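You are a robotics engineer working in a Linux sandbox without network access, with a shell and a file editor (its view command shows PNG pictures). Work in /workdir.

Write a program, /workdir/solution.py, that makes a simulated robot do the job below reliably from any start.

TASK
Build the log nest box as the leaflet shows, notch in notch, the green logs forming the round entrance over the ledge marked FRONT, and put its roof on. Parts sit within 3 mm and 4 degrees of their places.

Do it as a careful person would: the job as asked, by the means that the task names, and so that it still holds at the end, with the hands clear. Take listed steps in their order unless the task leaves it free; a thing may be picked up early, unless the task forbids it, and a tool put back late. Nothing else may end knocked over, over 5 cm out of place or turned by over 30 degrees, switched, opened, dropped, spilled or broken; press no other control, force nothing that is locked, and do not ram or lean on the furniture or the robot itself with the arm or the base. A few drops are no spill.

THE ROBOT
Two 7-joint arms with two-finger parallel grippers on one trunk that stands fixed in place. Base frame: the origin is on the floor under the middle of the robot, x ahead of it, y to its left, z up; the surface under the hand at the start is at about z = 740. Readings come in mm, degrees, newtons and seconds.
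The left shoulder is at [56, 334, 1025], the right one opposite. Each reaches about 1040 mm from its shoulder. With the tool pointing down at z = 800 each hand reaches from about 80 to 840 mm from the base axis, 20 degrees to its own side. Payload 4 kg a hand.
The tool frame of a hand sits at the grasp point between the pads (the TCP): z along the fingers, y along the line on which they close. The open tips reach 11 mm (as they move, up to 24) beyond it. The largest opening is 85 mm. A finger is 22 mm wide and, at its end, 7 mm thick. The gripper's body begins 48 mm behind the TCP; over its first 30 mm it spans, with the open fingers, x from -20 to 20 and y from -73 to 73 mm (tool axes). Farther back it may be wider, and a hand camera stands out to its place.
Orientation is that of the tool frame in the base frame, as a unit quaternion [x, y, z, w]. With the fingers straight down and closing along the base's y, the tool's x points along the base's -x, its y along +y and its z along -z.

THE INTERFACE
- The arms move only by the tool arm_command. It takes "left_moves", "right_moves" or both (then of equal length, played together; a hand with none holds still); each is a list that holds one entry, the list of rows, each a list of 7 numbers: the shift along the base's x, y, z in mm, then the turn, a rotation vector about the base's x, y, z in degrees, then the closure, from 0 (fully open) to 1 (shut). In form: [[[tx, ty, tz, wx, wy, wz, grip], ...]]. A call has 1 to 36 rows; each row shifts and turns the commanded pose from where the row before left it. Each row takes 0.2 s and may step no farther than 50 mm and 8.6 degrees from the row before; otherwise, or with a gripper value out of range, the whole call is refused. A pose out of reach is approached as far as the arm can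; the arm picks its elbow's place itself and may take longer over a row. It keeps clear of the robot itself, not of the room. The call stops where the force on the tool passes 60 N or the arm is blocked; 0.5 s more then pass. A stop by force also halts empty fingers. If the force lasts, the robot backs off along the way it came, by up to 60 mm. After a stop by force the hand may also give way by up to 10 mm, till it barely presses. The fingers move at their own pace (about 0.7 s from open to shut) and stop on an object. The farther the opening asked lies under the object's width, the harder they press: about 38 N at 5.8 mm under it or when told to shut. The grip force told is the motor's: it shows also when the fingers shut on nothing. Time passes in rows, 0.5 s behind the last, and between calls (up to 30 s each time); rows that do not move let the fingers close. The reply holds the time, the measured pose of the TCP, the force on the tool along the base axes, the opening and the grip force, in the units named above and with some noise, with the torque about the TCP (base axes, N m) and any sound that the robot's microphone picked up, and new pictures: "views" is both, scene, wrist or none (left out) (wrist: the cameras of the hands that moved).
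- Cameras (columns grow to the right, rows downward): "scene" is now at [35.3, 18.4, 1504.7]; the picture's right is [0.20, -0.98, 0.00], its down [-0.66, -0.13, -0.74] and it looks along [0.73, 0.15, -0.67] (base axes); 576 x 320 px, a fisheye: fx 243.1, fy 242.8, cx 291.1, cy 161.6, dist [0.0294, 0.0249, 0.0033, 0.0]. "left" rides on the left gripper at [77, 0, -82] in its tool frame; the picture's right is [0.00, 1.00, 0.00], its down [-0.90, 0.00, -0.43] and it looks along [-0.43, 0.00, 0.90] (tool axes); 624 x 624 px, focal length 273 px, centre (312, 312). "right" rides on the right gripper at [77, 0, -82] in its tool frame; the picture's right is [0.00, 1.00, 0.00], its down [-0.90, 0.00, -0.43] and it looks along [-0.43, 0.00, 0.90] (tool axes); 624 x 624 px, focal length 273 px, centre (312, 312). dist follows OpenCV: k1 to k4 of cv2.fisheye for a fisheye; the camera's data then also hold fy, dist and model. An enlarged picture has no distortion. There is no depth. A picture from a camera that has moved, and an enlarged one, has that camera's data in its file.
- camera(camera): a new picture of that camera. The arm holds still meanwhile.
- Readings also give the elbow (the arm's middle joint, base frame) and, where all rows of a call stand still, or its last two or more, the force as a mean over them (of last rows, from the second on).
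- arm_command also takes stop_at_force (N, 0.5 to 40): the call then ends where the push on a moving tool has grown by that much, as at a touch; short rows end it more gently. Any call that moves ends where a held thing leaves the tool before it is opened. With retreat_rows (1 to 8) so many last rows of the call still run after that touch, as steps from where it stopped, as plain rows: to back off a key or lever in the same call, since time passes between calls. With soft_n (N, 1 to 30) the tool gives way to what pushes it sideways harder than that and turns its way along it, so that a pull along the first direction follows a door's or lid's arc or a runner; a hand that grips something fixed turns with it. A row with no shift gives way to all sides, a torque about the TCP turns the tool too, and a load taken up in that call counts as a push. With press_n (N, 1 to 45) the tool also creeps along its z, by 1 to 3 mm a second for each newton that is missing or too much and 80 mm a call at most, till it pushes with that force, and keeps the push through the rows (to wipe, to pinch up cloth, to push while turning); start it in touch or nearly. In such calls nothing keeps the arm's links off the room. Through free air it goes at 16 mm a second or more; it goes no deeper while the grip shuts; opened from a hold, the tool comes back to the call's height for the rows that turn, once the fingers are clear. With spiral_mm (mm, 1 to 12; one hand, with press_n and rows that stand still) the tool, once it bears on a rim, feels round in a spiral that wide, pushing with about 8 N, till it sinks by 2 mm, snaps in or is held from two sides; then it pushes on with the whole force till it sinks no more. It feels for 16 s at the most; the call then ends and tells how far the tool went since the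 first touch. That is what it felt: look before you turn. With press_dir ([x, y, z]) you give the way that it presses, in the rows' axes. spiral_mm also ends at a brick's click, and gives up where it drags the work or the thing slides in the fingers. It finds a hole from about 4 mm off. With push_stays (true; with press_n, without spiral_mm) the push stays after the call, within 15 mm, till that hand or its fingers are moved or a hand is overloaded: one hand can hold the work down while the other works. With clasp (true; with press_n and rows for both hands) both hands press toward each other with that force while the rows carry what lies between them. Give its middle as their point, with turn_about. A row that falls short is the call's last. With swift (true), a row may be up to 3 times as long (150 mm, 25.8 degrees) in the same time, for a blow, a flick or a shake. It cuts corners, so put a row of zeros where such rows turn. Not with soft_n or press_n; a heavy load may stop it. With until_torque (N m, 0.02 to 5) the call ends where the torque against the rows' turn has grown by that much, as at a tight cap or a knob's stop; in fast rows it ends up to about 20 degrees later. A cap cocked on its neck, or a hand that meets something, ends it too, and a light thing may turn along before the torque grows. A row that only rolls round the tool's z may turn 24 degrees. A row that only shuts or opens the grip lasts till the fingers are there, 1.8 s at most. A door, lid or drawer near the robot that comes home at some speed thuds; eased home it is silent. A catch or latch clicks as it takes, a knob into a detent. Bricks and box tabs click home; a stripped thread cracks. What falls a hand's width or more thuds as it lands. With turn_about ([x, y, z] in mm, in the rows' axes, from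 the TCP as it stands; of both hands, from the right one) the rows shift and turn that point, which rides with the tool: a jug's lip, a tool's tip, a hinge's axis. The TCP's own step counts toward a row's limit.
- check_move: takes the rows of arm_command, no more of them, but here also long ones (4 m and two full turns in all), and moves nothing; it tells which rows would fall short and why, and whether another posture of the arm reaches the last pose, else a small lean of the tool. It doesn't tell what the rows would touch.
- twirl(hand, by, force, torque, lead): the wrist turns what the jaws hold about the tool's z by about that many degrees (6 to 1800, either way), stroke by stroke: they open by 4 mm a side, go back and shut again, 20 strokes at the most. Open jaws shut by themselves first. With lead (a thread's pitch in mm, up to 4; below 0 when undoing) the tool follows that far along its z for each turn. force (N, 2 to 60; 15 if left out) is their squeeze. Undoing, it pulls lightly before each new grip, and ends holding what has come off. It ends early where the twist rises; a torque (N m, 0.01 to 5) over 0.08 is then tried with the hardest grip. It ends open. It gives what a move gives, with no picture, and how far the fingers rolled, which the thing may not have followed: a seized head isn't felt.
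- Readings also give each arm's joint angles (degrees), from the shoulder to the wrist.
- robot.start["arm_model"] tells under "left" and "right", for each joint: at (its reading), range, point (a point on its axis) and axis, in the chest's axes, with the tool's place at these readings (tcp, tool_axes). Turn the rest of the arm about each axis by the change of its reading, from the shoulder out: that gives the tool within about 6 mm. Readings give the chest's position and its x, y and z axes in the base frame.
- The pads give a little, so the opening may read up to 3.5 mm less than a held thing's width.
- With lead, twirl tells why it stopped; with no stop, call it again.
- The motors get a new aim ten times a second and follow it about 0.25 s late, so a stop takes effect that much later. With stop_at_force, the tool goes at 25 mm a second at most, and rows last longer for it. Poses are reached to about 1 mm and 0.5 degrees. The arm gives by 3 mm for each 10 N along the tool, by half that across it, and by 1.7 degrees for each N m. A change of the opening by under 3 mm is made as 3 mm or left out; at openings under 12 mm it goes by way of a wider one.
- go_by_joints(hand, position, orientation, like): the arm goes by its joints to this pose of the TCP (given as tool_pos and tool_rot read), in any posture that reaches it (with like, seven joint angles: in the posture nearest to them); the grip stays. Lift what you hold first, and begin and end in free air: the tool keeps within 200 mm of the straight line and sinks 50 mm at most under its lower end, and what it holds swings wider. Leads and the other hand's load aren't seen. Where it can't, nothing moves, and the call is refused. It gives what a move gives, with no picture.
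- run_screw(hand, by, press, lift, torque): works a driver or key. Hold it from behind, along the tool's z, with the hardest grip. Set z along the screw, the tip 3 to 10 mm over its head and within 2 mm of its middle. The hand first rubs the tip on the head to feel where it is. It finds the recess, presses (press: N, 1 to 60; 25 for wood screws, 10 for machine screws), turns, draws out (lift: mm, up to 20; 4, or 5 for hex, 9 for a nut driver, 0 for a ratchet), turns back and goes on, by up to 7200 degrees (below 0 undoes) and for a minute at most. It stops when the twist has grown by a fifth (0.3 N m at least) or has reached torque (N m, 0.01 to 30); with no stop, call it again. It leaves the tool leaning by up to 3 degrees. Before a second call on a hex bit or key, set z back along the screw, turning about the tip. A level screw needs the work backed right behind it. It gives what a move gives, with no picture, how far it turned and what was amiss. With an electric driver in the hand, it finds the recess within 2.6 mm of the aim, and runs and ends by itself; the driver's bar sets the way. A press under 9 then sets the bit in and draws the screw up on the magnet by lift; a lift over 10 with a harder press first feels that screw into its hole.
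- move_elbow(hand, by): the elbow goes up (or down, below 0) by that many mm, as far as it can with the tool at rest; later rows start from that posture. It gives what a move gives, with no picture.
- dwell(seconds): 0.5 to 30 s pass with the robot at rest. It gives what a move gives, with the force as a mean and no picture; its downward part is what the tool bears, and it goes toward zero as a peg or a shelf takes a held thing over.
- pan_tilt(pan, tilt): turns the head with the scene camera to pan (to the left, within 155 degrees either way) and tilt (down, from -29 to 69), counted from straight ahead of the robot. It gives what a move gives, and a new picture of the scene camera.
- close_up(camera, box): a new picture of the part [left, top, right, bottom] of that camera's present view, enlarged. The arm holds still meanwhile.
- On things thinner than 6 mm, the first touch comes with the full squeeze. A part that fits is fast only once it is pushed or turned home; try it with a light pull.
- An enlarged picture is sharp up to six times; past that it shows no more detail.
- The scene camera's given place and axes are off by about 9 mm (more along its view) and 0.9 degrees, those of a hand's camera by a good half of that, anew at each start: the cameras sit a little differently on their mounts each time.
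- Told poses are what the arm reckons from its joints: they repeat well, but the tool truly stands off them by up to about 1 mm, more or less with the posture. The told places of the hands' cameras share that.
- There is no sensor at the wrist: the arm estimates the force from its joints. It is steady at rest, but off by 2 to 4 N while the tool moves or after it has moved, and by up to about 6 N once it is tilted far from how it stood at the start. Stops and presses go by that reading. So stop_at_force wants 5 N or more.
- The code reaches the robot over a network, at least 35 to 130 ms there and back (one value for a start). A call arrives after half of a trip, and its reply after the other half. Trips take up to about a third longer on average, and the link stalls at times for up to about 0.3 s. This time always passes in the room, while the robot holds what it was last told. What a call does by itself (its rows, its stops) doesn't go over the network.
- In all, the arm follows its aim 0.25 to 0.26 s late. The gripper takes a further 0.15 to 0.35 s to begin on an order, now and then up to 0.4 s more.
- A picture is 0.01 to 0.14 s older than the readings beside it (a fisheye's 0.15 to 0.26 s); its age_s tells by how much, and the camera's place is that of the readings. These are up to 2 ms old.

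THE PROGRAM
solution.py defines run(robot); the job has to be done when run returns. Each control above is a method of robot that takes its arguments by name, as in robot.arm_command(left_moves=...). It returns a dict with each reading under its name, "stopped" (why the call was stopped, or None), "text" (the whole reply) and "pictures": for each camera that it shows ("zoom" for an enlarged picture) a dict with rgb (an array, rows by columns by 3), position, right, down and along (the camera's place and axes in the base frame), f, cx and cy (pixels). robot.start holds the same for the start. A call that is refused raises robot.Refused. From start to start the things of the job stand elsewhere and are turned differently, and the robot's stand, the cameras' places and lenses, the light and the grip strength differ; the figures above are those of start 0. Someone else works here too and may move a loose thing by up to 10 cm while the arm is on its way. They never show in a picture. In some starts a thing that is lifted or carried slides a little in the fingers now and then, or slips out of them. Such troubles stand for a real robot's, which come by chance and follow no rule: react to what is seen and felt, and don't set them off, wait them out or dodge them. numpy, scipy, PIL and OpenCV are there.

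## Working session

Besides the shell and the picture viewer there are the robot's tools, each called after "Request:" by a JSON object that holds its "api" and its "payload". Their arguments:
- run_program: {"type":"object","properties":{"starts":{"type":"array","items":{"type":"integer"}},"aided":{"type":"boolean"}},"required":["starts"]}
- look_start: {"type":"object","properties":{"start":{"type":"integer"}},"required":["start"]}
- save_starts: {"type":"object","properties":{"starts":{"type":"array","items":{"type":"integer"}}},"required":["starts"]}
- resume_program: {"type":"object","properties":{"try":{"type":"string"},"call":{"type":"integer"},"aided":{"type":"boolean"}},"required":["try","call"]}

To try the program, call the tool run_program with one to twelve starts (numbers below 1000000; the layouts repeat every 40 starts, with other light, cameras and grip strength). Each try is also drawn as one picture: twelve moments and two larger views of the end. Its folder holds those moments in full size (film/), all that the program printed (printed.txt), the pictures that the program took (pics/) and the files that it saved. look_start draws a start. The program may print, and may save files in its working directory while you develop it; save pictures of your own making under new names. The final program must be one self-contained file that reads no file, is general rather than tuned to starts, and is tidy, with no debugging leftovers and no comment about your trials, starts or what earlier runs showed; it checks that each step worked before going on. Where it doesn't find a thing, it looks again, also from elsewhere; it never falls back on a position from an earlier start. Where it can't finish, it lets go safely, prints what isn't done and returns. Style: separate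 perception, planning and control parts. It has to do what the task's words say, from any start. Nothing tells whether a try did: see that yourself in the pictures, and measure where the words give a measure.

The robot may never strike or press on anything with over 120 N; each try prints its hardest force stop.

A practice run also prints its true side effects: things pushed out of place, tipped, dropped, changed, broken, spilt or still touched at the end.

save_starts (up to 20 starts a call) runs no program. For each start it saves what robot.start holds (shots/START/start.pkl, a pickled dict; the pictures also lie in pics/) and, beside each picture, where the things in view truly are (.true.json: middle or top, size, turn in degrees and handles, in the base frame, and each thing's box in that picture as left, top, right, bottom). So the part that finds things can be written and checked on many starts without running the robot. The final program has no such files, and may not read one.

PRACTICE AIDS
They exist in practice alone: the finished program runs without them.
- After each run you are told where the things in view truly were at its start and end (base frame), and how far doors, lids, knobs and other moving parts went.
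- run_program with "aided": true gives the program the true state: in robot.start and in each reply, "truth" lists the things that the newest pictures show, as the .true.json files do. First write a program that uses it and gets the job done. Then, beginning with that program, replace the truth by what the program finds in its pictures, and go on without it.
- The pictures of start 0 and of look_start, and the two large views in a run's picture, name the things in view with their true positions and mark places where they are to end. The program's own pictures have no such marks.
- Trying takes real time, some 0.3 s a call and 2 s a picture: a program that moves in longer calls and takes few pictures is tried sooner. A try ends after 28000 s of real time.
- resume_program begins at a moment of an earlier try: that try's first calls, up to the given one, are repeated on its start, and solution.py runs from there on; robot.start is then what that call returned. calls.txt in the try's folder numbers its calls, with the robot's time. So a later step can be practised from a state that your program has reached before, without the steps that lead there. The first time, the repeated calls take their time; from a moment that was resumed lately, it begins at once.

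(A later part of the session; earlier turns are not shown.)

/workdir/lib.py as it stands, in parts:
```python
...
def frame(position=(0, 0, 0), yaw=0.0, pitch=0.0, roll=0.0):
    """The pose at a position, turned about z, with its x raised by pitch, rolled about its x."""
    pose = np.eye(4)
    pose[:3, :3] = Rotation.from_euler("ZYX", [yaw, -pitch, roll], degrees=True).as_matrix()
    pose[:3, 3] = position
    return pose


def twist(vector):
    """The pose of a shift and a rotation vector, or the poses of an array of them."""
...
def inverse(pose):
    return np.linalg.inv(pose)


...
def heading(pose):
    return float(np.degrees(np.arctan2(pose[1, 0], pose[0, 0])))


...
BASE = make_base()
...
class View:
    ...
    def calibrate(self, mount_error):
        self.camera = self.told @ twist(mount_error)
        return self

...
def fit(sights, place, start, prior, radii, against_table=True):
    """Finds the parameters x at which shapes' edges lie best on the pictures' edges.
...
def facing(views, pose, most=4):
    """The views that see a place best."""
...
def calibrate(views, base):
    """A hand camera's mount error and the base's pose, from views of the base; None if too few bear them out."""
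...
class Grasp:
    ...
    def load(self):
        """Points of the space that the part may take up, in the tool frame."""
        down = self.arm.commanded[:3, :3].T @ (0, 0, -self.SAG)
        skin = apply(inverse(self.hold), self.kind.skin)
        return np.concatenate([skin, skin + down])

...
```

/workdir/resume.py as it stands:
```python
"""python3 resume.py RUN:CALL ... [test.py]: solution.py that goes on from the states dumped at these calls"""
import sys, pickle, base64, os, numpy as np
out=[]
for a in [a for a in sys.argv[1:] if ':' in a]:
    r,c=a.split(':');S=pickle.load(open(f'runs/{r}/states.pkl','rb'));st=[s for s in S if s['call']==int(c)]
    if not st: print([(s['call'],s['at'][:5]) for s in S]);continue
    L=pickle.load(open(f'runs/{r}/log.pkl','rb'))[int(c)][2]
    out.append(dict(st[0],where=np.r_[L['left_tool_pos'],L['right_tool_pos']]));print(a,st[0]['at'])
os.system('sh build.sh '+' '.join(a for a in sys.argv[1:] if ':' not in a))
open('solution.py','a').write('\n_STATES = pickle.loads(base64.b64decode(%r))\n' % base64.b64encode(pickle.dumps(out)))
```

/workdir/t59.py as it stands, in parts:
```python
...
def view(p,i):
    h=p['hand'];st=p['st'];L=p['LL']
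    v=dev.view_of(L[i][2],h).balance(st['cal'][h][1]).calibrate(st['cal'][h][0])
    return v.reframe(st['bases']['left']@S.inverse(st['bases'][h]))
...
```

View /workdir/pics/a.png

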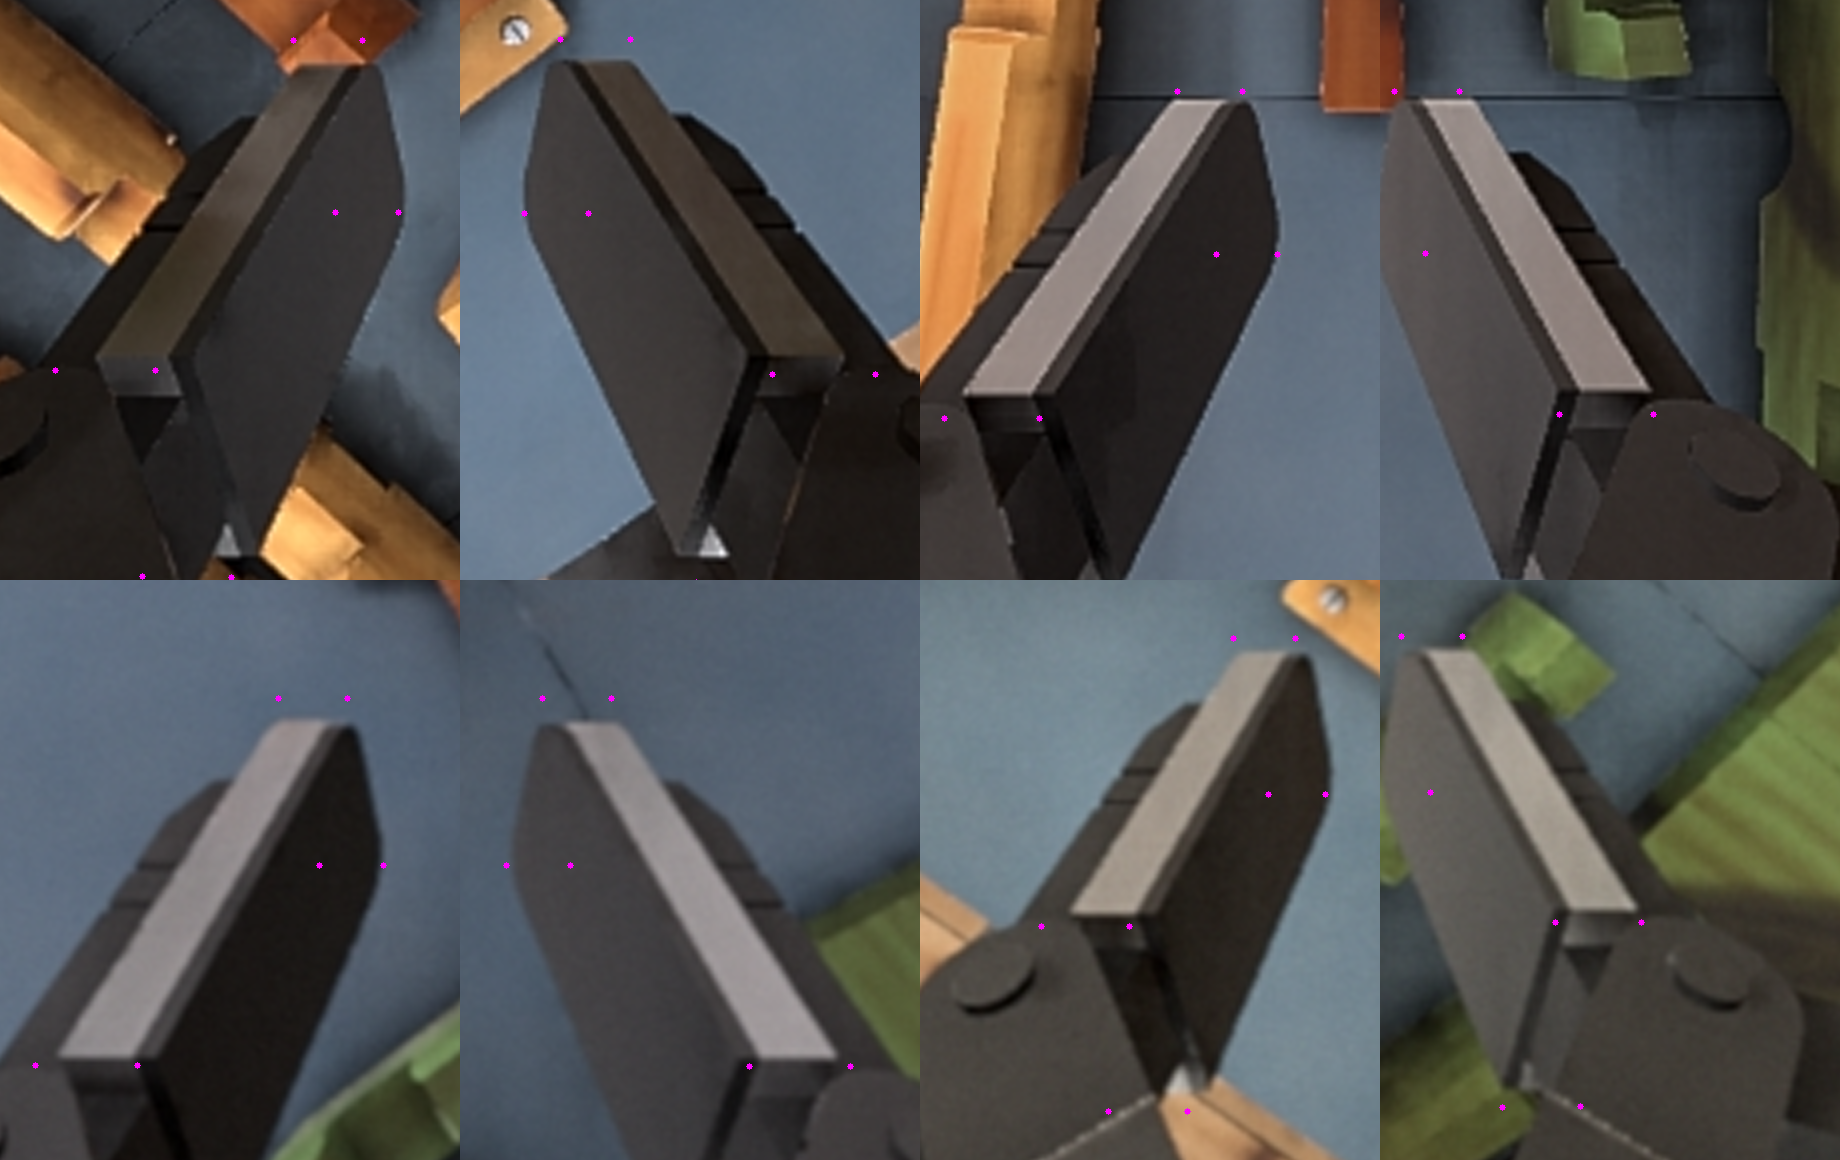

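```bash
cd /workdir && cat > t65.py <<'E'
"""calibrations with the true base known; mean pictures -> calset.pkl"""
import sys,glob,pickle,rp,dev,lib as S,numpy as np,cv2
out={}
for d in sorted(glob.glob('runs/02[014]_*')+glob.glob('runs/01[56]_*')):
    r=rp.Run(d)
    for h in ('left','right'):
        idx=r.idx(h)[:10];V=[r.view(i,h,cal=False) for i in idx]
        me,b,yaw=r.cal[h]
        true=S.frame((round((b[0]-15)/50)*50+15,round(b[1]/50)*50,740))
        views=V[5:]+S.facing(V[:5],true,2)
        def place(x): return [S.inverse(v.told@S.twist(x[:6]))@S.frame(true[:3,3]+x[6:9],x[9]) for v in views]
        sights=[(v,S.BASE.shape,[]) for v in views]
        for v in views: v.calibrate(me)
        x0=S.fit(sights,place,[*me,*(b-true[:3,3]),yaw],[6,6,6,.7,.7,.7,15,15,2,3],(5,3,3))
        x1=S.fit(sights,place,[*me,0,0,0,yaw],[6,6,6,.7,.7,.7,.02,.02,.02,3],(8,5,3,3))
        rel=[S.inverse(v.told)@v.tool for v in V]
        out[d,h]=dict(idx=idx,x0=x0,x1=x1,true=true,mean=np.mean([v.rgb for v in V],axis=0).astype(np.float32),rel=np.mean(rel,axis=0),f=V[0].focal,c=V[0].centre,w=[r.L[i][2][h+'_gripper_width'] for i in idx])
        print(d[5:],h[0],x0,x1[[0,1,2,3,4,5,9]],round(V[0].focal,1),np.std([m[:3,3] for m in rel],axis=0),np.mean(out[d,h]['w']).round(2),flush=True)
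pickle.dump(out,open('calset.pkl','wb'))
E
time python3 t65.py | cut -c1-200
```

```text
015_start0 l [ 2.32 -1.4   4.25  0.17  0.1  -0.13 -0.02 -0.28 -0.48 -0.09] [ 2.7  -1.27  3.85  0.2   0.02 -0.18 -0.05] 273.4 [0.09 0.22 0.16] 85.1
015_start0 r [ 3.   -1.84 -7.25 -0.16  0.16 -0.17  1.37  0.92 -0.66  0.04] [ 2.33 -1.03 -8.   -0.2   0.34 -0.19  0.08] 273.4 [0.57 0.2  0.08] 85.1
015_start41 l [-0.83 -0.91  1.86 -0.24  0.44 -0.2   0.18  1.16 -0.73 -0.05] [-3.13  0.52  1.64  0.01  0.92  0.   -0.16] 273.4 [0.28 0.34 0.17] 85.2
015_start41 r [-4.55  2.75 -1.43 -0.28  0.09 -0.17 -0.39  1.04  0.46 -0.08] [-3.56  3.03 -0.67 -0.19  0.05 -0.13 -0.14] 273.4 [0.48 0.28 0.18] 85.2
015_start43 l [-3.82 -2.58 -9.06  0.47  0.09  0.6   1.36  0.34 -0.13  0.01] [-2.09 -3.48 -9.66  0.18 -0.14  0.66 -0.06] 273.4 [0.21 0.16 0.14] 85.2
015_start43 r [-0.08 -6.82 -3.2  -0.58 -0.08  0.27  1.16  0.41 -0.65 -0.15] [-0.19 -6.7  -3.97 -0.71  0.01  0.22 -0.09] 273.4 [0.34 0.18 0.13] 85.2
015_start45 l [ 3.26  1.34  1.11 -0.16  0.25  0.01  0.   -0.1  -0.77 -0.11] [ 3.17  1.63  0.47 -0.11  0.24  0.04 -0.14] 273.4 [0.31 0.25 0.07] 85.3
015_start45 r [  1.98  -1.71 -12.17   0.06   0.1   -0.05   0.9   -0.93  -1.05  -0.14] [  0.81  -3.78 -13.87  -0.37   0.2   -0.17  -0.02] 273.4 [0.44 0.53 0.2 ] 85.3
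015_start50 l [-1.03  1.53 -4.48 -0.1   0.16  0.27  0.11  0.13 -0.95 -0.1 ] [-1.    1.4  -5.41 -0.11  0.15  0.36 -0.19] 273.4 [0.17 0.27 0.13] 85.2
015_start50 r [ 1.67  2.02 -3.23 -0.43  0.32  0.16 -0.19  0.89 -0.04  0.05] [ 0.68  2.49 -3.24 -0.37  0.57  0.23  0.02] 273.4 [0.56 0.48 0.23] 85.2
015_start54 l [ 0.44  0.63 13.77  0.32  0.49  0.03 -0.32  0.06 -0.07 -0.05] [ 0.36  0.77 13.82  0.39  0.52  0.   -0.02] 273.4 [0.14 0.31 0.18] 85.1
015_start54 r [-5.3  -4.67 -1.03 -0.45 -0.4  -0.33  0.61 -1.46 -0.77  0.07] [-5.39 -4.89 -2.2  -0.48 -0.5  -0.63  0.4 ] 273.4 [0.55 0.64 0.25] 85.1
015_start56 l [-4.08  4.84 -0.91  0.19 -0.08  0.06 -0.33 -0.05 -0.56 -0.14] [-4.    5.61 -1.05  0.37 -0.1   0.08 -0.17] 273.4 [0.15 0.15 0.11] 85.3
015_start56 r [ 0.63  0.59  9.46 -0.18 -0.04  0.26  0.95  0.11 -0.59  0.05] [ 0.08  0.56  8.78 -0.27  0.05  0.17  0.15] 273.4 [0.39 0.51 0.17] 85.3
015_start57 l [ 1.39 -0.44  7.73  0.31 -0.17  0.19  0.06 -0.14 -0.03 -0.1 ] [ 1.41 -0.27  7.74  0.33 -0.19  0.18 -0.09] 273.4 [0.25 0.18 0.16] 85.1
015_start57 r [ 2.68 -7.64 -9.34 -0.23 -0.58 -0.22  0.05 -1.42 -0.22 -0.08] [ 5.28 -6.11 -9.3   0.08 -1.11 -0.62  0.27] 273.4 [0.58 0.48 0.18] 85.1
016_start42 l [ 0.99 -1.29 -1.03 -0.52 -0.02  0.37  0.4   0.79  0.06 -0.12] [ 1.97 -2.63 -1.45 -0.79 -0.09  0.42 -0.18] 273.4 [0.22 0.23 0.16] 85.3
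016_start42 r [ 4.9  -2.42 -5.23 -0.05 -0.22 -0.44  0.33  0.06  0.42  0.06] [ 4.56 -2.43 -4.95 -0.1  -0.17 -0.42  0.05] 273.4 [0.44 0.23 0.28] 85.3
016_start44 l [-2.67  1.39  5.1  -0.31 -0.17  0.1   0.36  0.21 -0.89 -0.16] [-3.11  1.66  4.37 -0.28 -0.07  0.08 -0.13] 273.4 [0.3  0.29 0.16] 85.1
016_start44 r [ 1.55 -1.3  -1.7  -0.03  0.05  0.2   0.3  -0.21  0.32 -0.12] [ 1.13 -1.61 -1.54 -0.1   0.08  0.18 -0.1 ] 273.4 [0.39 0.56 0.29] 85.1
016_start46 l [-6.21 -2.22  2.2  -0.03 -0.25  0.29 -0.83  0.08 -0.43 -0.25] [-7.39 -1.47  2.26  0.2  -0.06  0.31 -0.27] 273.4 [0.34 0.26 0.22] 85.2
016_start46 r [ 0.17 -1.81  4.53  0.31 -0.3   0.73  0.69  0.26  0.47  0.04] [-0.03 -2.31  4.87  0.16 -0.25  0.7   0.11] 273.4 [0.56 0.41 0.21] 85.2
016_start47 l [-4.62  0.92  8.48 -0.39  0.49 -0.07  0.28  0.35 -1.3   0.02] [-4.3   0.62  7.19 -0.43  0.47  0.03 -0.09] 273.4 [0.16 0.21 0.14] 85.1
016_start47 r [ 3.58 -2.28  4.01 -0.08 -0.31  0.33 -0.79  0.92 -0.17 -0.1 ] [ 4.54 -0.91  4.32  0.22 -0.35  0.38 -0.16] 273.4 [0.38 0.45 0.13] 85.1
016_start49 l [ 2.38  0.26 -2.45  0.51  0.45  0.25 -0.02  0.16 -0.81 -0.07] [ 2.26  0.77 -3.05  0.61  0.48  0.3  -0.11] 273.4 [0.23 0.42 0.17] 85.1
016_start49 r [-1.39  5.38 -2.56 -0.07 -0.99  0.25  0.63 -0.73 -0.1   0.08] [-2.18  3.78 -3.43 -0.39 -0.91  0.15  0.2 ] 273.4 [0.29 0.59 0.23] 85.1
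016_start52 l [-7.37 -3.92 -5.02 -0.25  0.61 -0.04 -0.18  0.45 -0.48 -0.08] [-7.56 -3.59 -5.23 -0.15  0.68  0.02 -0.13] 273.4 [0.33 0.25 0.09] 85.2
016_start52 r [ 3.92  2.71  0.9  -0.02 -0.34  0.23 -0.93 -0.38 -0.11  0.02] [ 5.23  2.84  1.25  0.13 -0.59  0.19  0.02] 273.4 [0.58 0.35 0.26] 85.2
016_start58 l [-0.53  3.79 -6.29  0.42 -0.26  0.32  0.34  0.32 -1.34 -0.03] [-0.36  3.81 -7.54  0.42 -0.26  0.45 -0.16] 273.4 [0.15 0.27 0.14] 85.2
016_start58 r [ 4.07  2.43  7.66  0.73  0.02 -0.42 -0.73 -2.05 -0.16  0.2 ] [ 5.04 -0.83  6.9   0.34 -0.33 -0.64  0.36] 273.4 [0.41 0.4  0.15] 85.2
016_start59 l [ 1.38  2.97 -1.51 -0.26  0.26 -0.18  0.08 -1.97 -0.86 -0.11] [ 0.9   6.53 -0.82  0.3   0.19 -0.29 -0.02] 273.4 [0.18 0.35 0.15] 85.2
016_start59 r [ 7.61  1.45 -6.46 -0.27 -0.37 -0.08  0.21  0.98  0.94  0.11] [ 7.11  2.46 -5.51 -0.18 -0.21  0.07  0.  ] 273.4 [0.25 0.38 0.21] 85.2
020_start81 l [-0.5   0.08 12.58  0.22 -0.18 -0.16 -0.06 -1.42 -0.97 -0.14] [ 1.13 -0.85 11.18  0.03 -0.62 -0.28 -0.13] 273.4 [0.38 0.5  0.2 ] 85.1
020_start81 r [-0.97 -1.73 10.52  0.08 -0.01 -0.2   0.27  0.18 -0.21 -0.02] [-0.85 -1.59 10.33  0.08 -0.   -0.23  0.01] 273.4 [0.23 0.46 0.23] 85.1
020_start82 l [-0.18 -2.19 12.47 -0.23  0.39 -0.99  0.14  0.75 -1.5  -0.02] [ 0.23 -3.06 10.8  -0.38  0.4  -0.89 -0.11] 273.4 [0.08 0.28 0.14] 85.2
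020_start82 r [ 2.47  1.75 -6.51 -0.24  0.01 -0.39  0.69 -0.71 -0.49  0.15] [ 1.5   0.79 -7.32 -0.43  0.08 -0.49  0.26] 273.4 [0.16 0.37 0.14] 85.2
020_start84 l [ 0.39 -5.33  2.7  -0.21  0.44  0.49  0.37 -0.44 -0.77 -0.19] [ 1.12 -5.6   1.85 -0.29  0.28  0.44 -0.16] 273.4 [0.21 0.25 0.13] 85.3
020_start84 r [-1.91 -1.56  4.51 -0.   -0.19 -0.37 -0.07 -0.63 -0.05 -0.04] [-2.01 -2.34  4.21 -0.1  -0.21 -0.43  0.02] 273.4 [0.44 0.23 0.18] 85.3
020_start86 l [ 3.37 -2.94  2.34  0.27  0.23  0.13  0.3   0.49 -0.62  0.01] [ 3.29 -2.76  1.88  0.3   0.28  0.27 -0.12] 273.4 [0.28 0.27 0.21] 85.3
020_start86 r [-2.08 -1.28  4.25  0.3  -0.43 -0.39  0.7  -0.21 -0.11  0.11] [-2.39 -1.73  3.98  0.17 -0.4  -0.51  0.26] 273.4 [0.66 0.49 0.14] 85.3
020_start88 l [-3.5   0.86  0.6  -0.17  0.01  0.38  0.71 -0.91 -0.59 -0.27] [-2.75  2.34  0.23  0.   -0.19  0.38 -0.29] 273.4 [0.2  0.34 0.16] 85.2
020_start88 r [ 0.75  8.08 -3.69 -0.28 -0.73  0.25 -0.43 -1.67 -1.13 -0.01] [ 1.44  5.79 -5.2  -0.56 -0.99  0.1   0.08] 273.4 [0.53 0.26 0.22] 85.2
020_start91 l [ 0.65 -2.79 -3.56  0.51  0.01 -0.06  0.37 -0.78 -0.65 -0.06] [ 2.15 -3.49 -4.46  0.34 -0.28 -0.29  0.12] 273.4 [0.37 0.29 0.16] 85.1
020_start91 r [ 0.98  1.8  -3.11  0.03 -0.73  0.14 -0.86 -0.13 -0.1   0.04] [ 1.78  1.94 -2.92  0.14 -0.86  0.17 -0.01] 273.4 [0.61 0.31 0.12] 85.1
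020_start93 l [ 5.25  7.04  7.71 -0.26  0.32  0.08  0.49 -0.34 -0.81 -0.16] [ 5.56  7.39  6.93 -0.27  0.22  0.11 -0.19] 273.4 [0.29 0.32 0.19] 85.3
020_start93 r [ 2.81  5.16 -6.9   0.49 -0.03 -0.28 -0.3  -1.99  0.83  0.02] [ 1.99  2.5  -6.74  0.19 -0.11 -0.44  0.18] 273.4 [0.33 0.21 0.18] 85.3
020_start95 l [ 4.34 -5.09  6.88  0.39 -0.09  0.33  0.43  0.95 -0.86 -0.04] [ 3.06 -4.07  6.27  0.54  0.18  0.59 -0.25] 273.4 [0.27 0.38 0.15] 85.2
020_start95 r [-0.83 -4.07  6.5  -0.06  0.53 -0.17  1.46 -0.34 -0.23  0.07] [-2.11 -4.83  6.02 -0.28  0.68 -0.31  0.22] 273.4 [0.2  0.57 0.24] 85.2
021_start80 l [ 0.14  7.55 -1.85  0.22  0.04  0.36  0.36 -0.16 -0.17  0.05] [ 0.15  7.64 -2.1   0.19  0.03  0.36  0.06] 273.4 [0.25 0.18 0.2 ] 85.3
021_start80 r [ 0.15 -2.23  0.23  0.07  0.59 -0.09 -1.02  0.25  1.06 -0.02] [ 0.95 -1.76  1.47  0.21  0.5   0.05 -0.17] 273.4 [0.18 0.53 0.21] 85.3
021_start83 l [-0.81 -2.99 -1.75 -0.08 -0.21  0.78  0.97  1.07 -0.47 -0.04] [ 0.79 -4.74 -2.86 -0.46 -0.35  0.89 -0.18] 273.4 [0.14 0.32 0.09] 85.2
021_start83 r [ 0.92 -0.25 -7.15  0.17  0.16  0.07  1.02 -0.51  0.04  0.04] [-0.11 -0.98 -7.64 -0.08  0.28  0.03  0.12] 273.4 [0.33 0.36 0.28] 85.2
021_start85 l [ 0.52 -3.42  3.57  0.36  0.29  0.33  0.65 -0.82 -0.83 -0.07] [ 0.56 -2.4   2.98  0.43  0.2   0.31 -0.03] 273.4 [0.32 0.35 0.17] 85.3
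021_start85 r [-3.57  0.33 -3.63 -0.32  0.04  0.05 -0.71 -0.24 -0.15  0.06] [-2.72  0.19 -3.62 -0.25 -0.12  0.03  0.05] 273.4 [0.45 0.25 0.17] 85.3
021_start87 l [ 4.19 -6.35 -7.73 -0.38  0.2   0.02  0.51 -0.39 -0.74 -0.02] [ 4.31 -5.75 -8.31 -0.35  0.14  0.05 -0.05] 273.4 [0.12 0.26 0.08] 85.3
021_start87 r [-1.82  4.61  8.97  0.23  0.45  0.01 -0.37  1.22  0.04  0.03] [-1.24  5.87  9.5   0.46  0.51  0.02  0.03] 273.4 [0.38 0.57 0.18] 85.3
021_start89 l [-0.04 -0.28  6.24  0.12 -0.24 -0.14  0.74 -0.14 -0.27 -0.18] [ 0.79 -0.4   5.74  0.02 -0.39 -0.09 -0.23] 273.4 [0.2  0.35 0.22] 85.2
021_start89 r [-1.9   3.15  4.58  0.63  0.14 -0.68  0.19 -1.42 -0.13  0.01] [-2.1   0.44  3.56  0.18  0.05 -0.83  0.15] 273.4 [0.32 0.35 0.21] 85.2
021_start90 l [-2.74  4.48 -7.67 -0.41 -0.13  0.34 -0.04  0.33 -0.58 -0.1 ] [-2.81  4.08 -8.27 -0.46 -0.1   0.4  -0.17] 273.4 [0.17 0.32 0.2 ] 85.2
021_start90 r [-4.63  1.56 -4.26  0.71 -0.5   0.27 -0.09  0.15  0.38  0.07] [-4.97  1.26 -3.95  0.66 -0.44  0.33  0.03] 273.4 [0.43 0.32 0.21] 85.2
021_start92 l [-3.81 -0.56  0.68 -0.31 -0.13  0.32 -0.42 -1.51  0.07 -0.31] [-4.49  2.5   1.63  0.23 -0.15  0.2  -0.21] 273.4 [0.25 0.3  0.24] 85.1
021_start92 r [-2.74 -3.8   0.93 -0.09 -0.38 -0.46  0.24 -1.41 -0.92 -0.18] [-2.25 -3.99 -0.17 -0.07 -0.56 -0.77  0.15] 273.4 [0.66 0.34 0.17] 85.1
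021_start94 l [-1.7   1.35  2.67 -0.38  0.53 -0.21 -1.1   0.66 -1.09 -0.07] [-3.14  1.53  2.21 -0.19  0.84 -0.16 -0.07] 273.4 [0.32 0.23 0.13] 85.1
021_start94 r [ 7.14 -3.18 -2.14 -0.21  0.09 -0.43  1.15  0.48 -0.08 -0.  ] [ 5.62 -3.27 -2.58 -0.36  0.37 -0.41  0.02] 273.4 [0.57 0.43 0.18] 85.1
024_start120 l [-0.31 -6.31  6.72 -0.32 -0.31  0.1   0.72  0.62 -0.79  0.03] [-1.73 -6.04  6.19 -0.33 -0.01  0.2  -0.03] 273.4 [0.27 0.29 0.17] 85.2
024_start120 r [-0.27 -0.86 -0.38  0.07  0.17 -0.06 -0.14 -0.47  0.19  0.08] [-0.42 -1.39 -0.32  0.02  0.15 -0.09  0.1 ] 273.4 [0.71 0.24 0.18] 85.2
024_start121 l [ 0.24 -5.26  4.92  0.14 -0.02  0.02 -0.19 -0.63 -0.52 -0.16] [ 1.21 -5.5   4.36  0.1  -0.24 -0.13 -0.06] 273.4 [0.25 0.28 0.16] 85.1
024_start121 r [-5.36  2.76  8.71 -0.43 -0.15 -0.55  0.31  0.61 -0.16 -0.  ] [-4.75  3.05  8.68 -0.4  -0.16 -0.61  0.06] 273.4 [0.24 0.34 0.15] 85.1
024_start122 l [-5.5  -1.5   1.6   0.2  -0.05  0.15  1.32 -0.47 -0.77 -0.12] [-4.15 -1.17  0.72  0.08 -0.32  0.07 -0.04] 273.4 [0.12 0.32 0.1 ] 85.1
024_start122 r [-5.64 -0.81 -4.04 -0.17 -0.23 -0.31  0.72 -0.31 -0.62 -0.06] [-6.44 -1.17 -4.87 -0.29 -0.13 -0.39  0.03] 273.4 [0.32 0.36 0.17] 85.1
024_start123 l [ 3.55  2.35 20.5   0.18 -0.11 -0.05 -0.37 -0.26 -1.09 -0.07] [ 2.87  2.8  19.79  0.31 -0.04 -0.01 -0.1 ] 273.4 [0.3  0.18 0.22] 85.1
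024_start123 r [-0.91 -1.72 -6.31 -0.19 -0.29  0.4   0.35  0.6  -0.04  0.01] [-0.66 -1.32 -6.26 -0.17 -0.25  0.41  0.01] 273.4 [0.45 0.35 0.11] 85.1
024_start124 l [-2.82  1.56  2.19 -0.26  0.03  0.07  0.68 -0.47 -1.15  0.01] [-2.09  1.21  0.82 -0.39 -0.15  0.03  0.04] 273.4 [0.21 0.19 0.12] 85.2
024_start124 r [ 4.88  0.02 -5.37  0.4  -0.69 -0.15 -1.23 -1.7   0.19  0.07] [ 5.27 -1.77 -5.5   0.34 -0.89 -0.27  0.16] 273.4 [0.6  0.21 0.16] 85.2
024_start125 l [-1.48 -2.91  8.77  0.08  0.04  0.29  0.71 -0.28 -0.32 -0.07] [-0.95 -2.62  8.38  0.04 -0.07  0.29 -0.07] 273.4 [0.21 0.19 0.15] 85.2
024_start125 r [ 1.14  4.49  0.27  0.22 -0.46 -0.2  -1.45 -0.37 -0.61  0.11] [ 2.91  4.23  0.15  0.38 -0.79 -0.27  0.13] 273.4 [0.39 0.25 0.2 ] 85.2
024_start7 l [ 0.2   2.47  4.97 -0.29 -0.61  0.07 -0.25 -0.01 -2.34  0.08] [-0.21  2.2   2.84 -0.27 -0.58  0.2  -0.04] 273.4 [0.15 0.34 0.13] 85.2
024_start7 r [ 3.61 -1.55 -0.74  0.5   0.27 -0.    0.6  -1.14 -0.33 -0.01] [ 3.42 -2.15 -1.1   0.35  0.18 -0.1   0.06] 273.4 [0.5  0.54 0.17] 85.2
024_start80 l [ 0.81  7.72 -2.06  0.24 -0.09  0.36  0.28  0.01 -0.35 -0.  ] [ 0.72  7.66 -2.48  0.2  -0.08  0.36  0.  ] 273.4 [0.29 0.3  0.14] 85.3
024_start80 r [ 0.02 -2.73 -0.03 -0.02  0.62 -0.14 -1.06  0.22  1.07  0.03] [ 0.88 -2.35  1.21  0.12  0.51 -0.01 -0.11] 273.4 [0.25 0.63 0.23] 85.3
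real	1m13.695s
user	1m8.526s
sys	0m2.115s
```

```bash
cd /workdir && cat > t66.py <<'E'
import sys,pickle,lib as S,numpy as np,dev
np.set_printoptions(precision=2,suppress=True,linewidth=200,floatmode='fixed',sign=' ')
L=pickle.load(open('runs/024_start121/log.pkl','rb'))
n=0
for i,(nm,kw,r) in enumerate(L[:75]):
    for h,p in r['pictures'].items():
        if h=='scene': continue
        T=S.frame(r[h+'_tool_pos']);T[:3,:3]=S.Rotation.from_quat(r[h+'_tool_rot']).as_matrix()
        C=S.frame(p['position']);C[:3,:3]=S.Rotation.from_matrix(np.array([p['right'],p['down'],p['along']]).T).as_matrix()
        rel=S.inverse(T)@C
        if n==0: print({k:v for k,v in p.items() if k!='rgb'},r[h+'_tool_rot'],r[h+'_tool_pos']);n=1
        rot=S.Rotation.from_matrix(rel[:3,:3]@dev.MOUNT[:3,:3].T).as_rotvec(degrees=True)
        print(i,h[0],rel[:3,3],rot,'tool',T[:3,3].round(),round(S.heading(T)),'world off',T[:3,:3]@(rel[:3,3]-(77.2,0,-81.3)))
E
python3 t66.py
```

```text
{'position': array([ 439.90, -167.40, 1065.10]), 'right': array([ 0.00,  1.00, -0.00]), 'down': array([ 0.90, -0.00,  0.43]), 'along': array([ 0.43, -0.00, -0.90]), 'f': 273.4, 'cx': 312.0, 'cy': 312.0, 'age_s': 0.043} [0.001, 1.0, 0.0, 0.0] [517.0, -168.2, 983.9]
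0 r [ 77.10   0.65 -81.20] [ 0.04 -0.09  0.02] tool [ 517.00 -168.00  984.00] 180 world off [ 0.10  0.65 -0.10]
0 l [ 76.70  -0.35 -80.90] [ 0.05 -0.05 -0.02] tool [  496.00   221.00  1033.00] 180 world off [ 0.50 -0.35 -0.40]
3 l [ 76.61   0.11 -81.09] [-0.12 -0.03 -0.04] tool [  527.00   461.00  1001.00] 0 world off [-0.52 -0.11 -0.36]
4 l [ 76.68   0.21 -81.08] [-0.10 -0.07 -0.02] tool [  697.00   400.00  1000.00] 0 world off [-0.44 -0.21 -0.35]
5 l [ 76.40   0.49 -81.13] [-0.04 -0.07  0.08] tool [  696.00   190.00  1002.00] 0 world off [-0.73 -0.49 -0.37]
6 l [ 76.29   0.04 -80.74] [-0.05 -0.07 -0.06] tool [  526.00   261.00  1001.00] 0 world off [-0.73 -0.05 -0.78]
7 l [ 76.67  -0.16 -80.96] [-0.06 -0.06 -0.07] tool [  527.00    49.00  1001.00] 0 world off [-0.42  0.16 -0.47]
8 l [ 77.04  -0.09 -80.96] [ 0.13 -0.06 -0.01] tool [ 676.00   64.00  889.00] -140 world off [ 0.18  0.03 -0.35]
9 l [ 76.57   0.06 -80.82] [-0.04 -0.03  0.01] tool [ 632.00  206.00  890.00] -80 world off [-0.08  0.10 -0.78]
10 l [ 76.34   0.09 -81.14] [-0.12 -0.08  0.05] tool [ 555.00   50.00  890.00] 0 world off [-0.66 -0.09 -0.57]
11 l [ 76.17   0.04 -81.19] [ 0.01 -0.15  0.00] tool [607.00 -40.00 889.00] 60 world off [-0.38 -0.75 -0.61]
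12 l [ 76.81  -0.22 -80.55] [ 0.04 -0.18  0.06] tool [ 664.00   28.00  891.00] 100 world off [-0.14 -0.43 -0.74]
14 r [ 76.62  -0.90 -81.21] [-0.01 -0.05 -0.04] tool [ 526.00 -460.00 1001.00] 0 world off [-0.53  0.90 -0.23]
15 r [ 76.58  -0.60 -81.43] [-0.02 -0.05 -0.03] tool [ 697.00 -400.00 1001.00] 0 world off [-0.63  0.60 -0.03]
16 r [ 76.86  -0.61 -81.32] [-0.14 -0.01  0.05] tool [ 697.00 -190.00 1000.00] 0 world off [-0.33  0.61 -0.08]
17 r [ 76.71  -0.66 -81.47] [-0.13  0.02 -0.00] tool [ 526.00 -260.00 1001.00] 0 world off [-0.52  0.66  0.04]
18 r [ 76.95  -0.68 -81.32] [-0.12 -0.13 -0.04] tool [ 527.00  -49.00 1001.00] 0 world off [-0.24  0.68 -0.05]
19 r [ 76.61  -0.34 -81.64] [-0.02  0.01 -0.00] tool [ 550.00  144.00  890.00] -40 world off [-0.28  0.69 -0.18]
20 r [ 76.21  -0.25 -81.57] [-0.03 -0.03 -0.05] tool [ 626.00   82.00  889.00] -40 world off [-0.62  0.85  0.00]
21 r [ 77.03  -0.37 -81.59] [-0.05 -0.13  0.00] tool [ 569.00   42.00  891.00] 0 world off [-0.29  0.37  0.17]
22 r [ 77.59  -0.30 -81.13] [-0.09 -0.16  0.04] tool [641.00 -10.00 890.00] 60 world off [-0.05  0.51 -0.06]
23 r [ 77.40   0.23 -81.26] [ 0.01 -0.05  0.10] tool [ 700.00 -113.00  890.00] 100 world off [ 0.20  0.21  0.11]
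25 l [ 76.67   0.11 -80.75] [-0.17 -0.11  0.04] tool [ 713.00  192.00  870.00] -9 world off [-0.32 -0.06 -0.69]
26 l [ 76.58  -0.07 -81.08] [-0.06  0.01 -0.12] tool [ 712.00  192.00  808.00] -8 world off [-0.49  0.14 -0.42]
27 l [ 77.20  -0.06 -80.73] [-0.06  0.04  0.01] tool [ 729.00  211.00  910.00] -120 world off [ 0.05 -0.03 -0.57]
28 l [ 77.14  -0.19 -80.70] [ 0.05 -0.03 -0.01] tool [ 729.00  240.00  910.00] -120 world off [ 0.20 -0.04 -0.60]
29 l [ 77.17  -0.37 -81.03] [-0.04 -0.02  0.05] tool [ 701.00  212.00  910.00] -120 world off [ 0.34 -0.16 -0.27]
30 l [ 76.14   0.41 -80.87] [-0.11 -0.01  0.02] tool [ 641.00  323.00  910.00] -60 world off [-0.57  0.17 -1.06]
31 l [ 76.58   0.16 -80.98] [-0.03 -0.03 -0.05] tool [ 641.00  295.00  910.00] -60 world off [-0.24  0.11 -0.66]
32 l [ 76.68   0.34 -81.13] [ 0.03  0.04 -0.06] tool [ 612.00  323.00  910.00] -60 world off [-0.42  0.05 -0.49]
33 l [ 76.64   0.09 -80.75] [-0.13 -0.04 -0.00] tool [ 692.00  191.00  910.00] 0 world off [-0.56 -0.09 -0.55]
34 l [ 76.50   0.42 -81.10] [-0.03 -0.05  0.07] tool [ 693.00  219.00  910.00] 0 world off [-0.70 -0.42 -0.20]
35 l [ 76.66   0.25 -80.85] [-0.05 -0.10  0.07] tool [ 665.00  191.00  910.00] 0 world off [-0.54 -0.25 -0.45]
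36 l [ 76.38   0.20 -81.32] [ 0.04 -0.18 -0.06] tool [ 599.00   94.00  910.00] 40 world off [-0.33 -0.54 -0.57]
37 l [ 76.41   0.18 -81.28] [-0.03 -0.19  0.02] tool [ 600.00  122.00  910.00] 40 world off [-0.30 -0.48 -0.57]
38 l [ 76.26  -0.14 -81.29] [-0.07 -0.14 -0.07] tool [ 572.00   93.00  910.00] 40 world off [-0.60 -0.31 -0.67]
39 l [ 76.74  -0.32 -81.00] [-0.06 -0.10 -0.05] tool [ 721.00  167.00  910.00] 100 world off [-0.24 -0.51 -0.30]
40 l [ 76.72  -0.09 -81.02] [ 0.05 -0.10  0.02] tool [ 721.00  195.00  910.00] 100 world off [-0.01 -0.49 -0.28]
41 l [ 76.14  -0.55 -81.09] [ 0.02 -0.07 -0.08] tool [ 693.00  167.00  911.00] 100 world off [-0.36 -1.14 -0.22]
42 l [ 76.63   0.10 -81.13] [-0.15 -0.10  0.04] tool [ 800.00  215.00  869.00] -7 world off [-0.48 -0.05 -0.35]
43 l [ 76.40   0.19 -80.97] [-0.08  0.01  0.01] tool [ 801.00  216.00  807.00] -7 world off [-0.66 -0.11 -0.58]
45 l [ 76.84   0.44 -81.23] [ 0.03  0.03  0.00] tool [ 802.00  215.00  773.00] -7 world off [-0.37 -0.40 -0.18]
47 l [ 77.05   0.34 -80.81] [-0.02 -0.03  0.03] tool [ 723.00   54.00  831.00] -90 world off [-0.34 -0.03 -0.51]
50 l [ 76.98   0.48 -80.78] [-0.02 -0.06  0.03] tool [ 724.00   53.00  838.00] -90 world off [-0.48  0.03 -0.56]
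52 r [ 77.27  -0.97 -81.39] [-0.07 -0.09 -0.04] tool [ 528.00  204.00  870.00] 8 world off [-0.08  0.97  0.10]
53 r [ 77.08  -0.84 -81.12] [-0.05 -0.14 -0.03] tool [ 529.00  204.00  807.00] 8 world off [-0.20  0.82 -0.20]
55 r [ 76.97  -0.65 -81.24] [-0.01 -0.10 -0.03] tool [ 527.00  204.00  773.00] 8 world off [-0.30  0.62 -0.10]
57 r [ 77.66  -0.15 -81.08] [ 0.01 -0.21  0.00] tool [ 608.00   47.00  832.00] 90 world off [-0.15  0.49 -0.13]
60 r [ 77.40   0.05 -81.33] [ 0.01 -0.15  0.02] tool [ 608.00   48.00  837.00] 90 world off [ 0.05  0.19  0.07]
62 l [ 76.67  -0.05 -80.81] [-0.05 -0.02  0.02] tool [ 532.00  350.00  868.00] 9 world off [-0.53 -0.03 -0.49]
63 l [ 76.66   0.04 -80.91] [-0.04 -0.03  0.08] tool [ 531.00  349.00  806.00] 9 world off [-0.53 -0.13 -0.39]
65 l [ 76.58   0.54 -81.11] [-0.07 -0.01  0.06] tool [ 530.00  350.00  771.00] 9 world off [-0.53 -0.63 -0.19]
67 l [ 76.74   0.26 -80.85] [-0.04 -0.02  0.01] tool [ 665.00  108.00  845.00] 0 world off [-0.46 -0.26 -0.45]
70 l [ 76.75   0.29 -80.69] [-0.05 -0.16  0.06] tool [ 665.00  108.00  853.00] 0 world off [-0.44 -0.29 -0.61]
71 l [ 76.51   0.37 -80.76] [-0.02 -0.11  0.00] tool [ 810.00  373.00  870.00] -1 world off [-0.47 -0.37 -0.74]
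72 l [ 76.63   0.17 -80.82] [-0.05 -0.11  0.01] tool [ 810.00  372.00  808.00] -1 world off [-0.37 -0.17 -0.64]
74 l [ 76.44   0.46 -80.56] [-0.02 -0.03  0.08] tool [ 810.00  373.00  774.00] -1 world off [-0.47 -0.46 -0.95]
```

```bash
cd /workdir && cat > t66.py <<'E'
import sys,pickle,glob,lib as S,numpy as np,dev
np.set_printoptions(precision=2,suppress=True,linewidth=200,floatmode='fixed',sign=' ')
for d in sorted(glob.glob('runs/02[014]_*')):
  L=pickle.load(open(d+'/log.pkl','rb'));line=d[5:].ljust(13)
  for h in ('left','right'):
    A=[];b=[];rots=[]
    for i,(nm,kw,r) in enumerate(L):
        if h not in r['pictures'] or i==0: continue
        p=r['pictures'][h]
        T=S.frame(r[h+'_tool_pos']);T[:3,:3]=S.Rotation.from_quat(r[h+'_tool_rot']).as_matrix()
        C=S.frame(p['position']);C[:3,:3]=S.Rotation.from_matrix(np.array([p['right'],p['down'],p['along']]).T).as_matrix()
        R=C[:3,:3]@dev.MOUNT[:3,:3].T
        rots.append(S.Rotation.from_matrix(T[:3,:3].T@R).as_rotvec(degrees=True))
        A.append(np.hstack([R[:,:2],np.eye(3)]));b.append(C[:3,3]-T[:3,3]-R[:,2]*-81.3)
    A=np.concatenate(A);b=np.concatenate(b);x=np.linalg.lstsq(A,b,rcond=None)[0]
    line+=f' {h[0]} {x} res{(A@x-b).reshape(-1,3).std(0)} rot{np.mean(rots,0)}'
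  print(line)
print(repr(p['right'].tolist()),p['position'].tolist())
E
python3 t66.py
```

```text
020_start81   l [76.73 -0.00 -0.32 -0.58 -0.70] res[ 0.16  0.17  0.18] rot[-0.08 -0.04 -0.03] r [76.73 -0.09 -0.03  0.75  0.22] res[ 0.17  0.15  0.17] rot[-0.07 -0.08 -0.05]
020_start82   l [76.75  0.04  0.20  0.37 -0.38] res[ 0.15  0.16  0.16] rot[ 0.02 -0.02  0.03] r [76.71  0.04  0.30 -0.55  0.21] res[ 0.16  0.18  0.17] rot[-0.00 -0.01  0.00]
020_start84   l [76.79 -0.01  0.33  0.04 -0.39] res[ 0.16  0.18  0.15] rot[-0.01 -0.04  0.03] r [76.74 -0.01 -0.51 -0.51  0.22] res[ 0.14  0.13  0.15] rot[-0.03 -0.05  0.02]
020_start86   l [76.71 -0.05 -0.40  0.12 -0.64] res[ 0.16  0.19  0.18] rot[-0.04 -0.03  0.10] r [76.72 -0.13  0.97  0.40  0.22] res[ 0.14  0.18  0.16] rot[-0.05 -0.06  0.08]
020_start88   l [76.75 -0.02  0.39  0.11 -0.49] res[ 0.17  0.17  0.16] rot[-0.00 -0.04  0.01] r [78.67 -0.05 -0.40 -0.65 -0.61] res[ 0.19  0.21  0.13] rot[-0.03 -0.05  0.01]
020_start91   l [76.76  0.02  0.33 -0.39 -0.63] res[ 0.15  0.15  0.16] rot[-0.03 -0.06 -0.05] r [76.75  0.03 -0.91 -0.21  0.19] res[ 0.16  0.15  0.13] rot[-0.03 -0.07 -0.07]
020_start93   l [77.69 -0.05  0.44 -0.02 -0.89] res[ 0.16  0.16  0.15] rot[ 0.04 -0.02  0.05] r [76.71 -0.04 -0.56 -0.27  0.21] res[ 0.20  0.17  0.16] rot[-0.01 -0.02  0.04]
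020_start95   l [76.79  0.00  0.03  0.51 -0.65] res[ 0.14  0.15  0.17] rot[ 0.02 -0.05  0.01] r [76.70 -0.02  0.64 -0.71  0.22] res[ 0.13  0.14  0.13] rot[-0.00 -0.04  0.01]
021_start80   l [77.80 -0.00  0.02 -0.42 -1.10] res[ 0.15  0.15  0.16] rot[ 0.04 -0.04 -0.00] r [76.76 -0.01 -0.54  0.85  0.16] res[ 0.11  0.16  0.18] rot[ 0.02 -0.00 -0.01]
021_start83   l [76.75  0.05  0.06  0.50 -0.53] res[ 0.17  0.14  0.16] rot[ 0.07 -0.00 -0.01] r [76.73 -0.01  0.73 -0.48  0.16] res[ 0.17  0.17  0.15] rot[ 0.04  0.02 -0.03]
021_start85   l [76.73  0.02  0.40 -0.22 -0.58] res[ 0.14  0.17  0.16] rot[ 0.02 -0.05 -0.02] r [76.74 -0.04 -0.91 -0.24  0.19] res[ 0.15  0.14  0.15] rot[ 0.01 -0.05 -0.03]
021_start87   l [76.66  0.04 -0.05 -0.17 -0.57] res[ 0.14  0.15  0.16] rot[ 0.08 -0.08  0.05] r [76.71 -0.00 -0.39  1.08  0.23] res[ 0.15  0.15  0.15] rot[ 0.05 -0.04  0.05]
021_start89   l [76.75  0.03  0.41  0.30 -0.39] res[ 0.17  0.14  0.18] rot[ 0.03  0.01  0.04] r [76.72 -0.04  0.05 -0.62  0.18] res[ 0.16  0.15  0.13] rot[-0.02 -0.00  0.03]
021_start90   l [76.73 -0.04  0.17  0.42 -0.42] res[ 0.16  0.14  0.15] rot[ 0.03 -0.07  0.03] r [76.73 -0.01  0.19 -0.68  0.20] res[ 0.18  0.15  0.17] rot[ 0.04 -0.05  0.03]
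021_start92   l [76.76 -0.03  0.29  0.07 -0.50] res[ 0.15  0.16  0.16] rot[-0.03 -0.09  0.02] r [76.73 -0.06 -0.59 -0.80  0.24] res[ 0.16  0.18  0.18] rot[-0.02 -0.10  0.03]
021_start94   l [76.72 -0.13 -0.21  0.40 -0.55] res[ 0.16  0.17  0.17] rot[ 0.00 -0.05  0.11] r [76.76 -0.09  0.91  0.01  0.21] res[ 0.16  0.17  0.16] rot[ 0.01 -0.03  0.10]
024_start120  l [76.76  0.04  0.51 -0.11 -0.64] res[ 0.16  0.17  0.16] rot[ 0.00 -0.04 -0.05] r [76.80  0.04 -0.85 -0.63  0.18] res[ 0.15  0.16  0.14] rot[ 0.00 -0.05 -0.06]
024_start121  l [76.74 -0.05 -0.17 -0.35 -0.31] res[ 0.15  0.16  0.16] rot[-0.05 -0.06  0.01] r [76.75 -0.02 -0.02  0.56  0.21] res[ 0.13  0.17  0.15] rot[-0.04 -0.07 -0.00]
024_start122  l [76.79  0.02  0.21  0.40 -0.55] res[ 0.16  0.16  0.14] rot[ 0.01 -0.07  0.02] r [76.72  0.03 -0.21 -0.88  0.20] res[ 0.14  0.13  0.16] rot[ 0.01 -0.07  0.03]
024_start123  l [76.72 -0.02 -0.56  0.02 -0.55] res[ 0.14  0.14  0.19] rot[ 0.01 -0.12  0.01] r [76.70 -0.01  0.65  0.69  0.27] res[ 0.16  0.15  0.16] rot[ 0.02 -0.10  0.02]
024_start124  l [76.80  0.08  0.23 -0.11 -0.39] res[ 0.16  0.18  0.14] rot[-0.03 -0.07 -0.04] r [76.78 -0.01 -0.76 -0.46  0.24] res[ 0.14  0.17  0.14] rot[-0.00 -0.10 -0.03]
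024_start125  l [76.74  0.03  0.30 -0.05 -0.49] res[ 0.16  0.15  0.18] rot[-0.01 -0.09 -0.02] r [76.71  0.03 -0.78 -0.55  0.24] res[ 0.18  0.16  0.15] rot[ 0.00 -0.10 -0.02]
024_start7    l [76.74  0.02 -0.00  0.21 -0.55] res[ 0.16  0.18  0.15] rot[-0.08  0.02 -0.01] r [76.71 -0.02  0.91 -0.62  0.17] res[ 0.16  0.16  0.17] rot[-0.10 -0.02 -0.02]
024_start80   l [77.86  0.05  0.02 -0.37 -1.09] res[ 0.15  0.15  0.15] rot[ 0.04 -0.04 -0.00] r [76.69 -0.04 -0.48  0.89  0.21] res[ 0.17  0.14  0.17] rot[ 0.02 -0.02 -0.01]
[0.003, -1.0, -0.0044] [681.2, 99.3, 1150.8]
```

```bash
cd /workdir
grep -n "told\|MOUNT\|mount_error" src/*.py devtail.py resume.py | grep -v "^src/5.*self.told" | cut -c1-170; grep -n "def tool_for_camera" -B8 -A8 src/4_planning.py; cat sub.py
```

```text
src/3_perception.py:12:        self.told = np.eye(4)
src/3_perception.py:13:        self.told[:3, :3] = Rotation.from_matrix(axes).as_matrix()
src/3_perception.py:14:        self.told[:3, 3] = picture["position"]
src/3_perception.py:15:        self.camera = self.told
src/3_perception.py:35:    def calibrate(self, mount_error):
src/3_perception.py:36:        self.camera = self.told @ twist(mount_error)
src/3_perception.py:40:        self.told, self.camera, self.tool = (correction @ pose for pose in (self.told, self.camera, self.tool))
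src/3_perception.py:186:    """How a held part has moved in the fingers between two views, in its own frame; None if it can't be told.
src/3_perception.py:537:    """The base's pose, its FRONT ledge told from its other sides by the sills; None if it isn't seen."""
src/3_perception.py:555:        return [inverse(view.told @ twist(x[:6])) @ base_pose(x) for view in clear]
src/5_control.py:21:        self.mount_error, self.tint = np.zeros(6), np.zeros(2)
src/5_control.py:41:        return view.balance(self.tint).calibrate(self.mount_error).reframe(self.correction)
src/6_job.py:90:            views += [view.calibrate(arm.mount_error).reframe(arm.correction) for view in seen]
src/6_job.py:113:                arm.mount_error, base = result
src/6_job.py:114:                trace(arm.hand, arm.mount_error, base[:3, 3], heading(base))  # dev
devtail.py:22:    return dict(call=len(rec.log) - 1, start=rec.log[0][2], cal={h: (a.mount_error, a.tint) for h, a in b.arms.items()}, off={h: list(a.off_centre) for h, a
devtail.py:26:    for h, (m, t) in st['cal'].items(): b.arms[h].mount_error, b.arms[h].tint = m, t
11-ROOM_ROUND_PART = Solid([box((-85, 85), (-45, 45), (-35, 35))]).surfaces(8.0)[0]
12-
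13-
14-def tool_at(position, yaw=0.0, pitch=0.0):
15-    """The tool pointing down, its camera toward yaw and its fingers swung that way by pitch."""
16-    return frame(position, yaw, pitch, 180)
17-
18-
19:def tool_for_camera(position, yaw, pitch):
20-    """The tool's pose that puts its camera at a position."""
21-    return tool_at(position, yaw, pitch) @ frame((-77, 0, 82))
22-
23-
24-class Reach:
25-    """How comfortably an arm gets its tool to poses, with the elbow up."""
26-
27-    def __init__(self, start, hand):
import glob
def _f(f): return glob.glob(f'/workdir/src/{str(f)[0]}_*.py')[0]
def sub(f,a,b):
    f=_f(f);t=open(f).read(); assert t.count(a)==1,(f,a,t.count(a)); open(f,'w').write(t.replace(a,b))
def between(f,a,b,new):
    f=_f(f);t=open(f).read(); i=t.index(a); j=t.index(b,i) if b else len(t); open(f,'w').write(t[:i]+new+t[j:])
```

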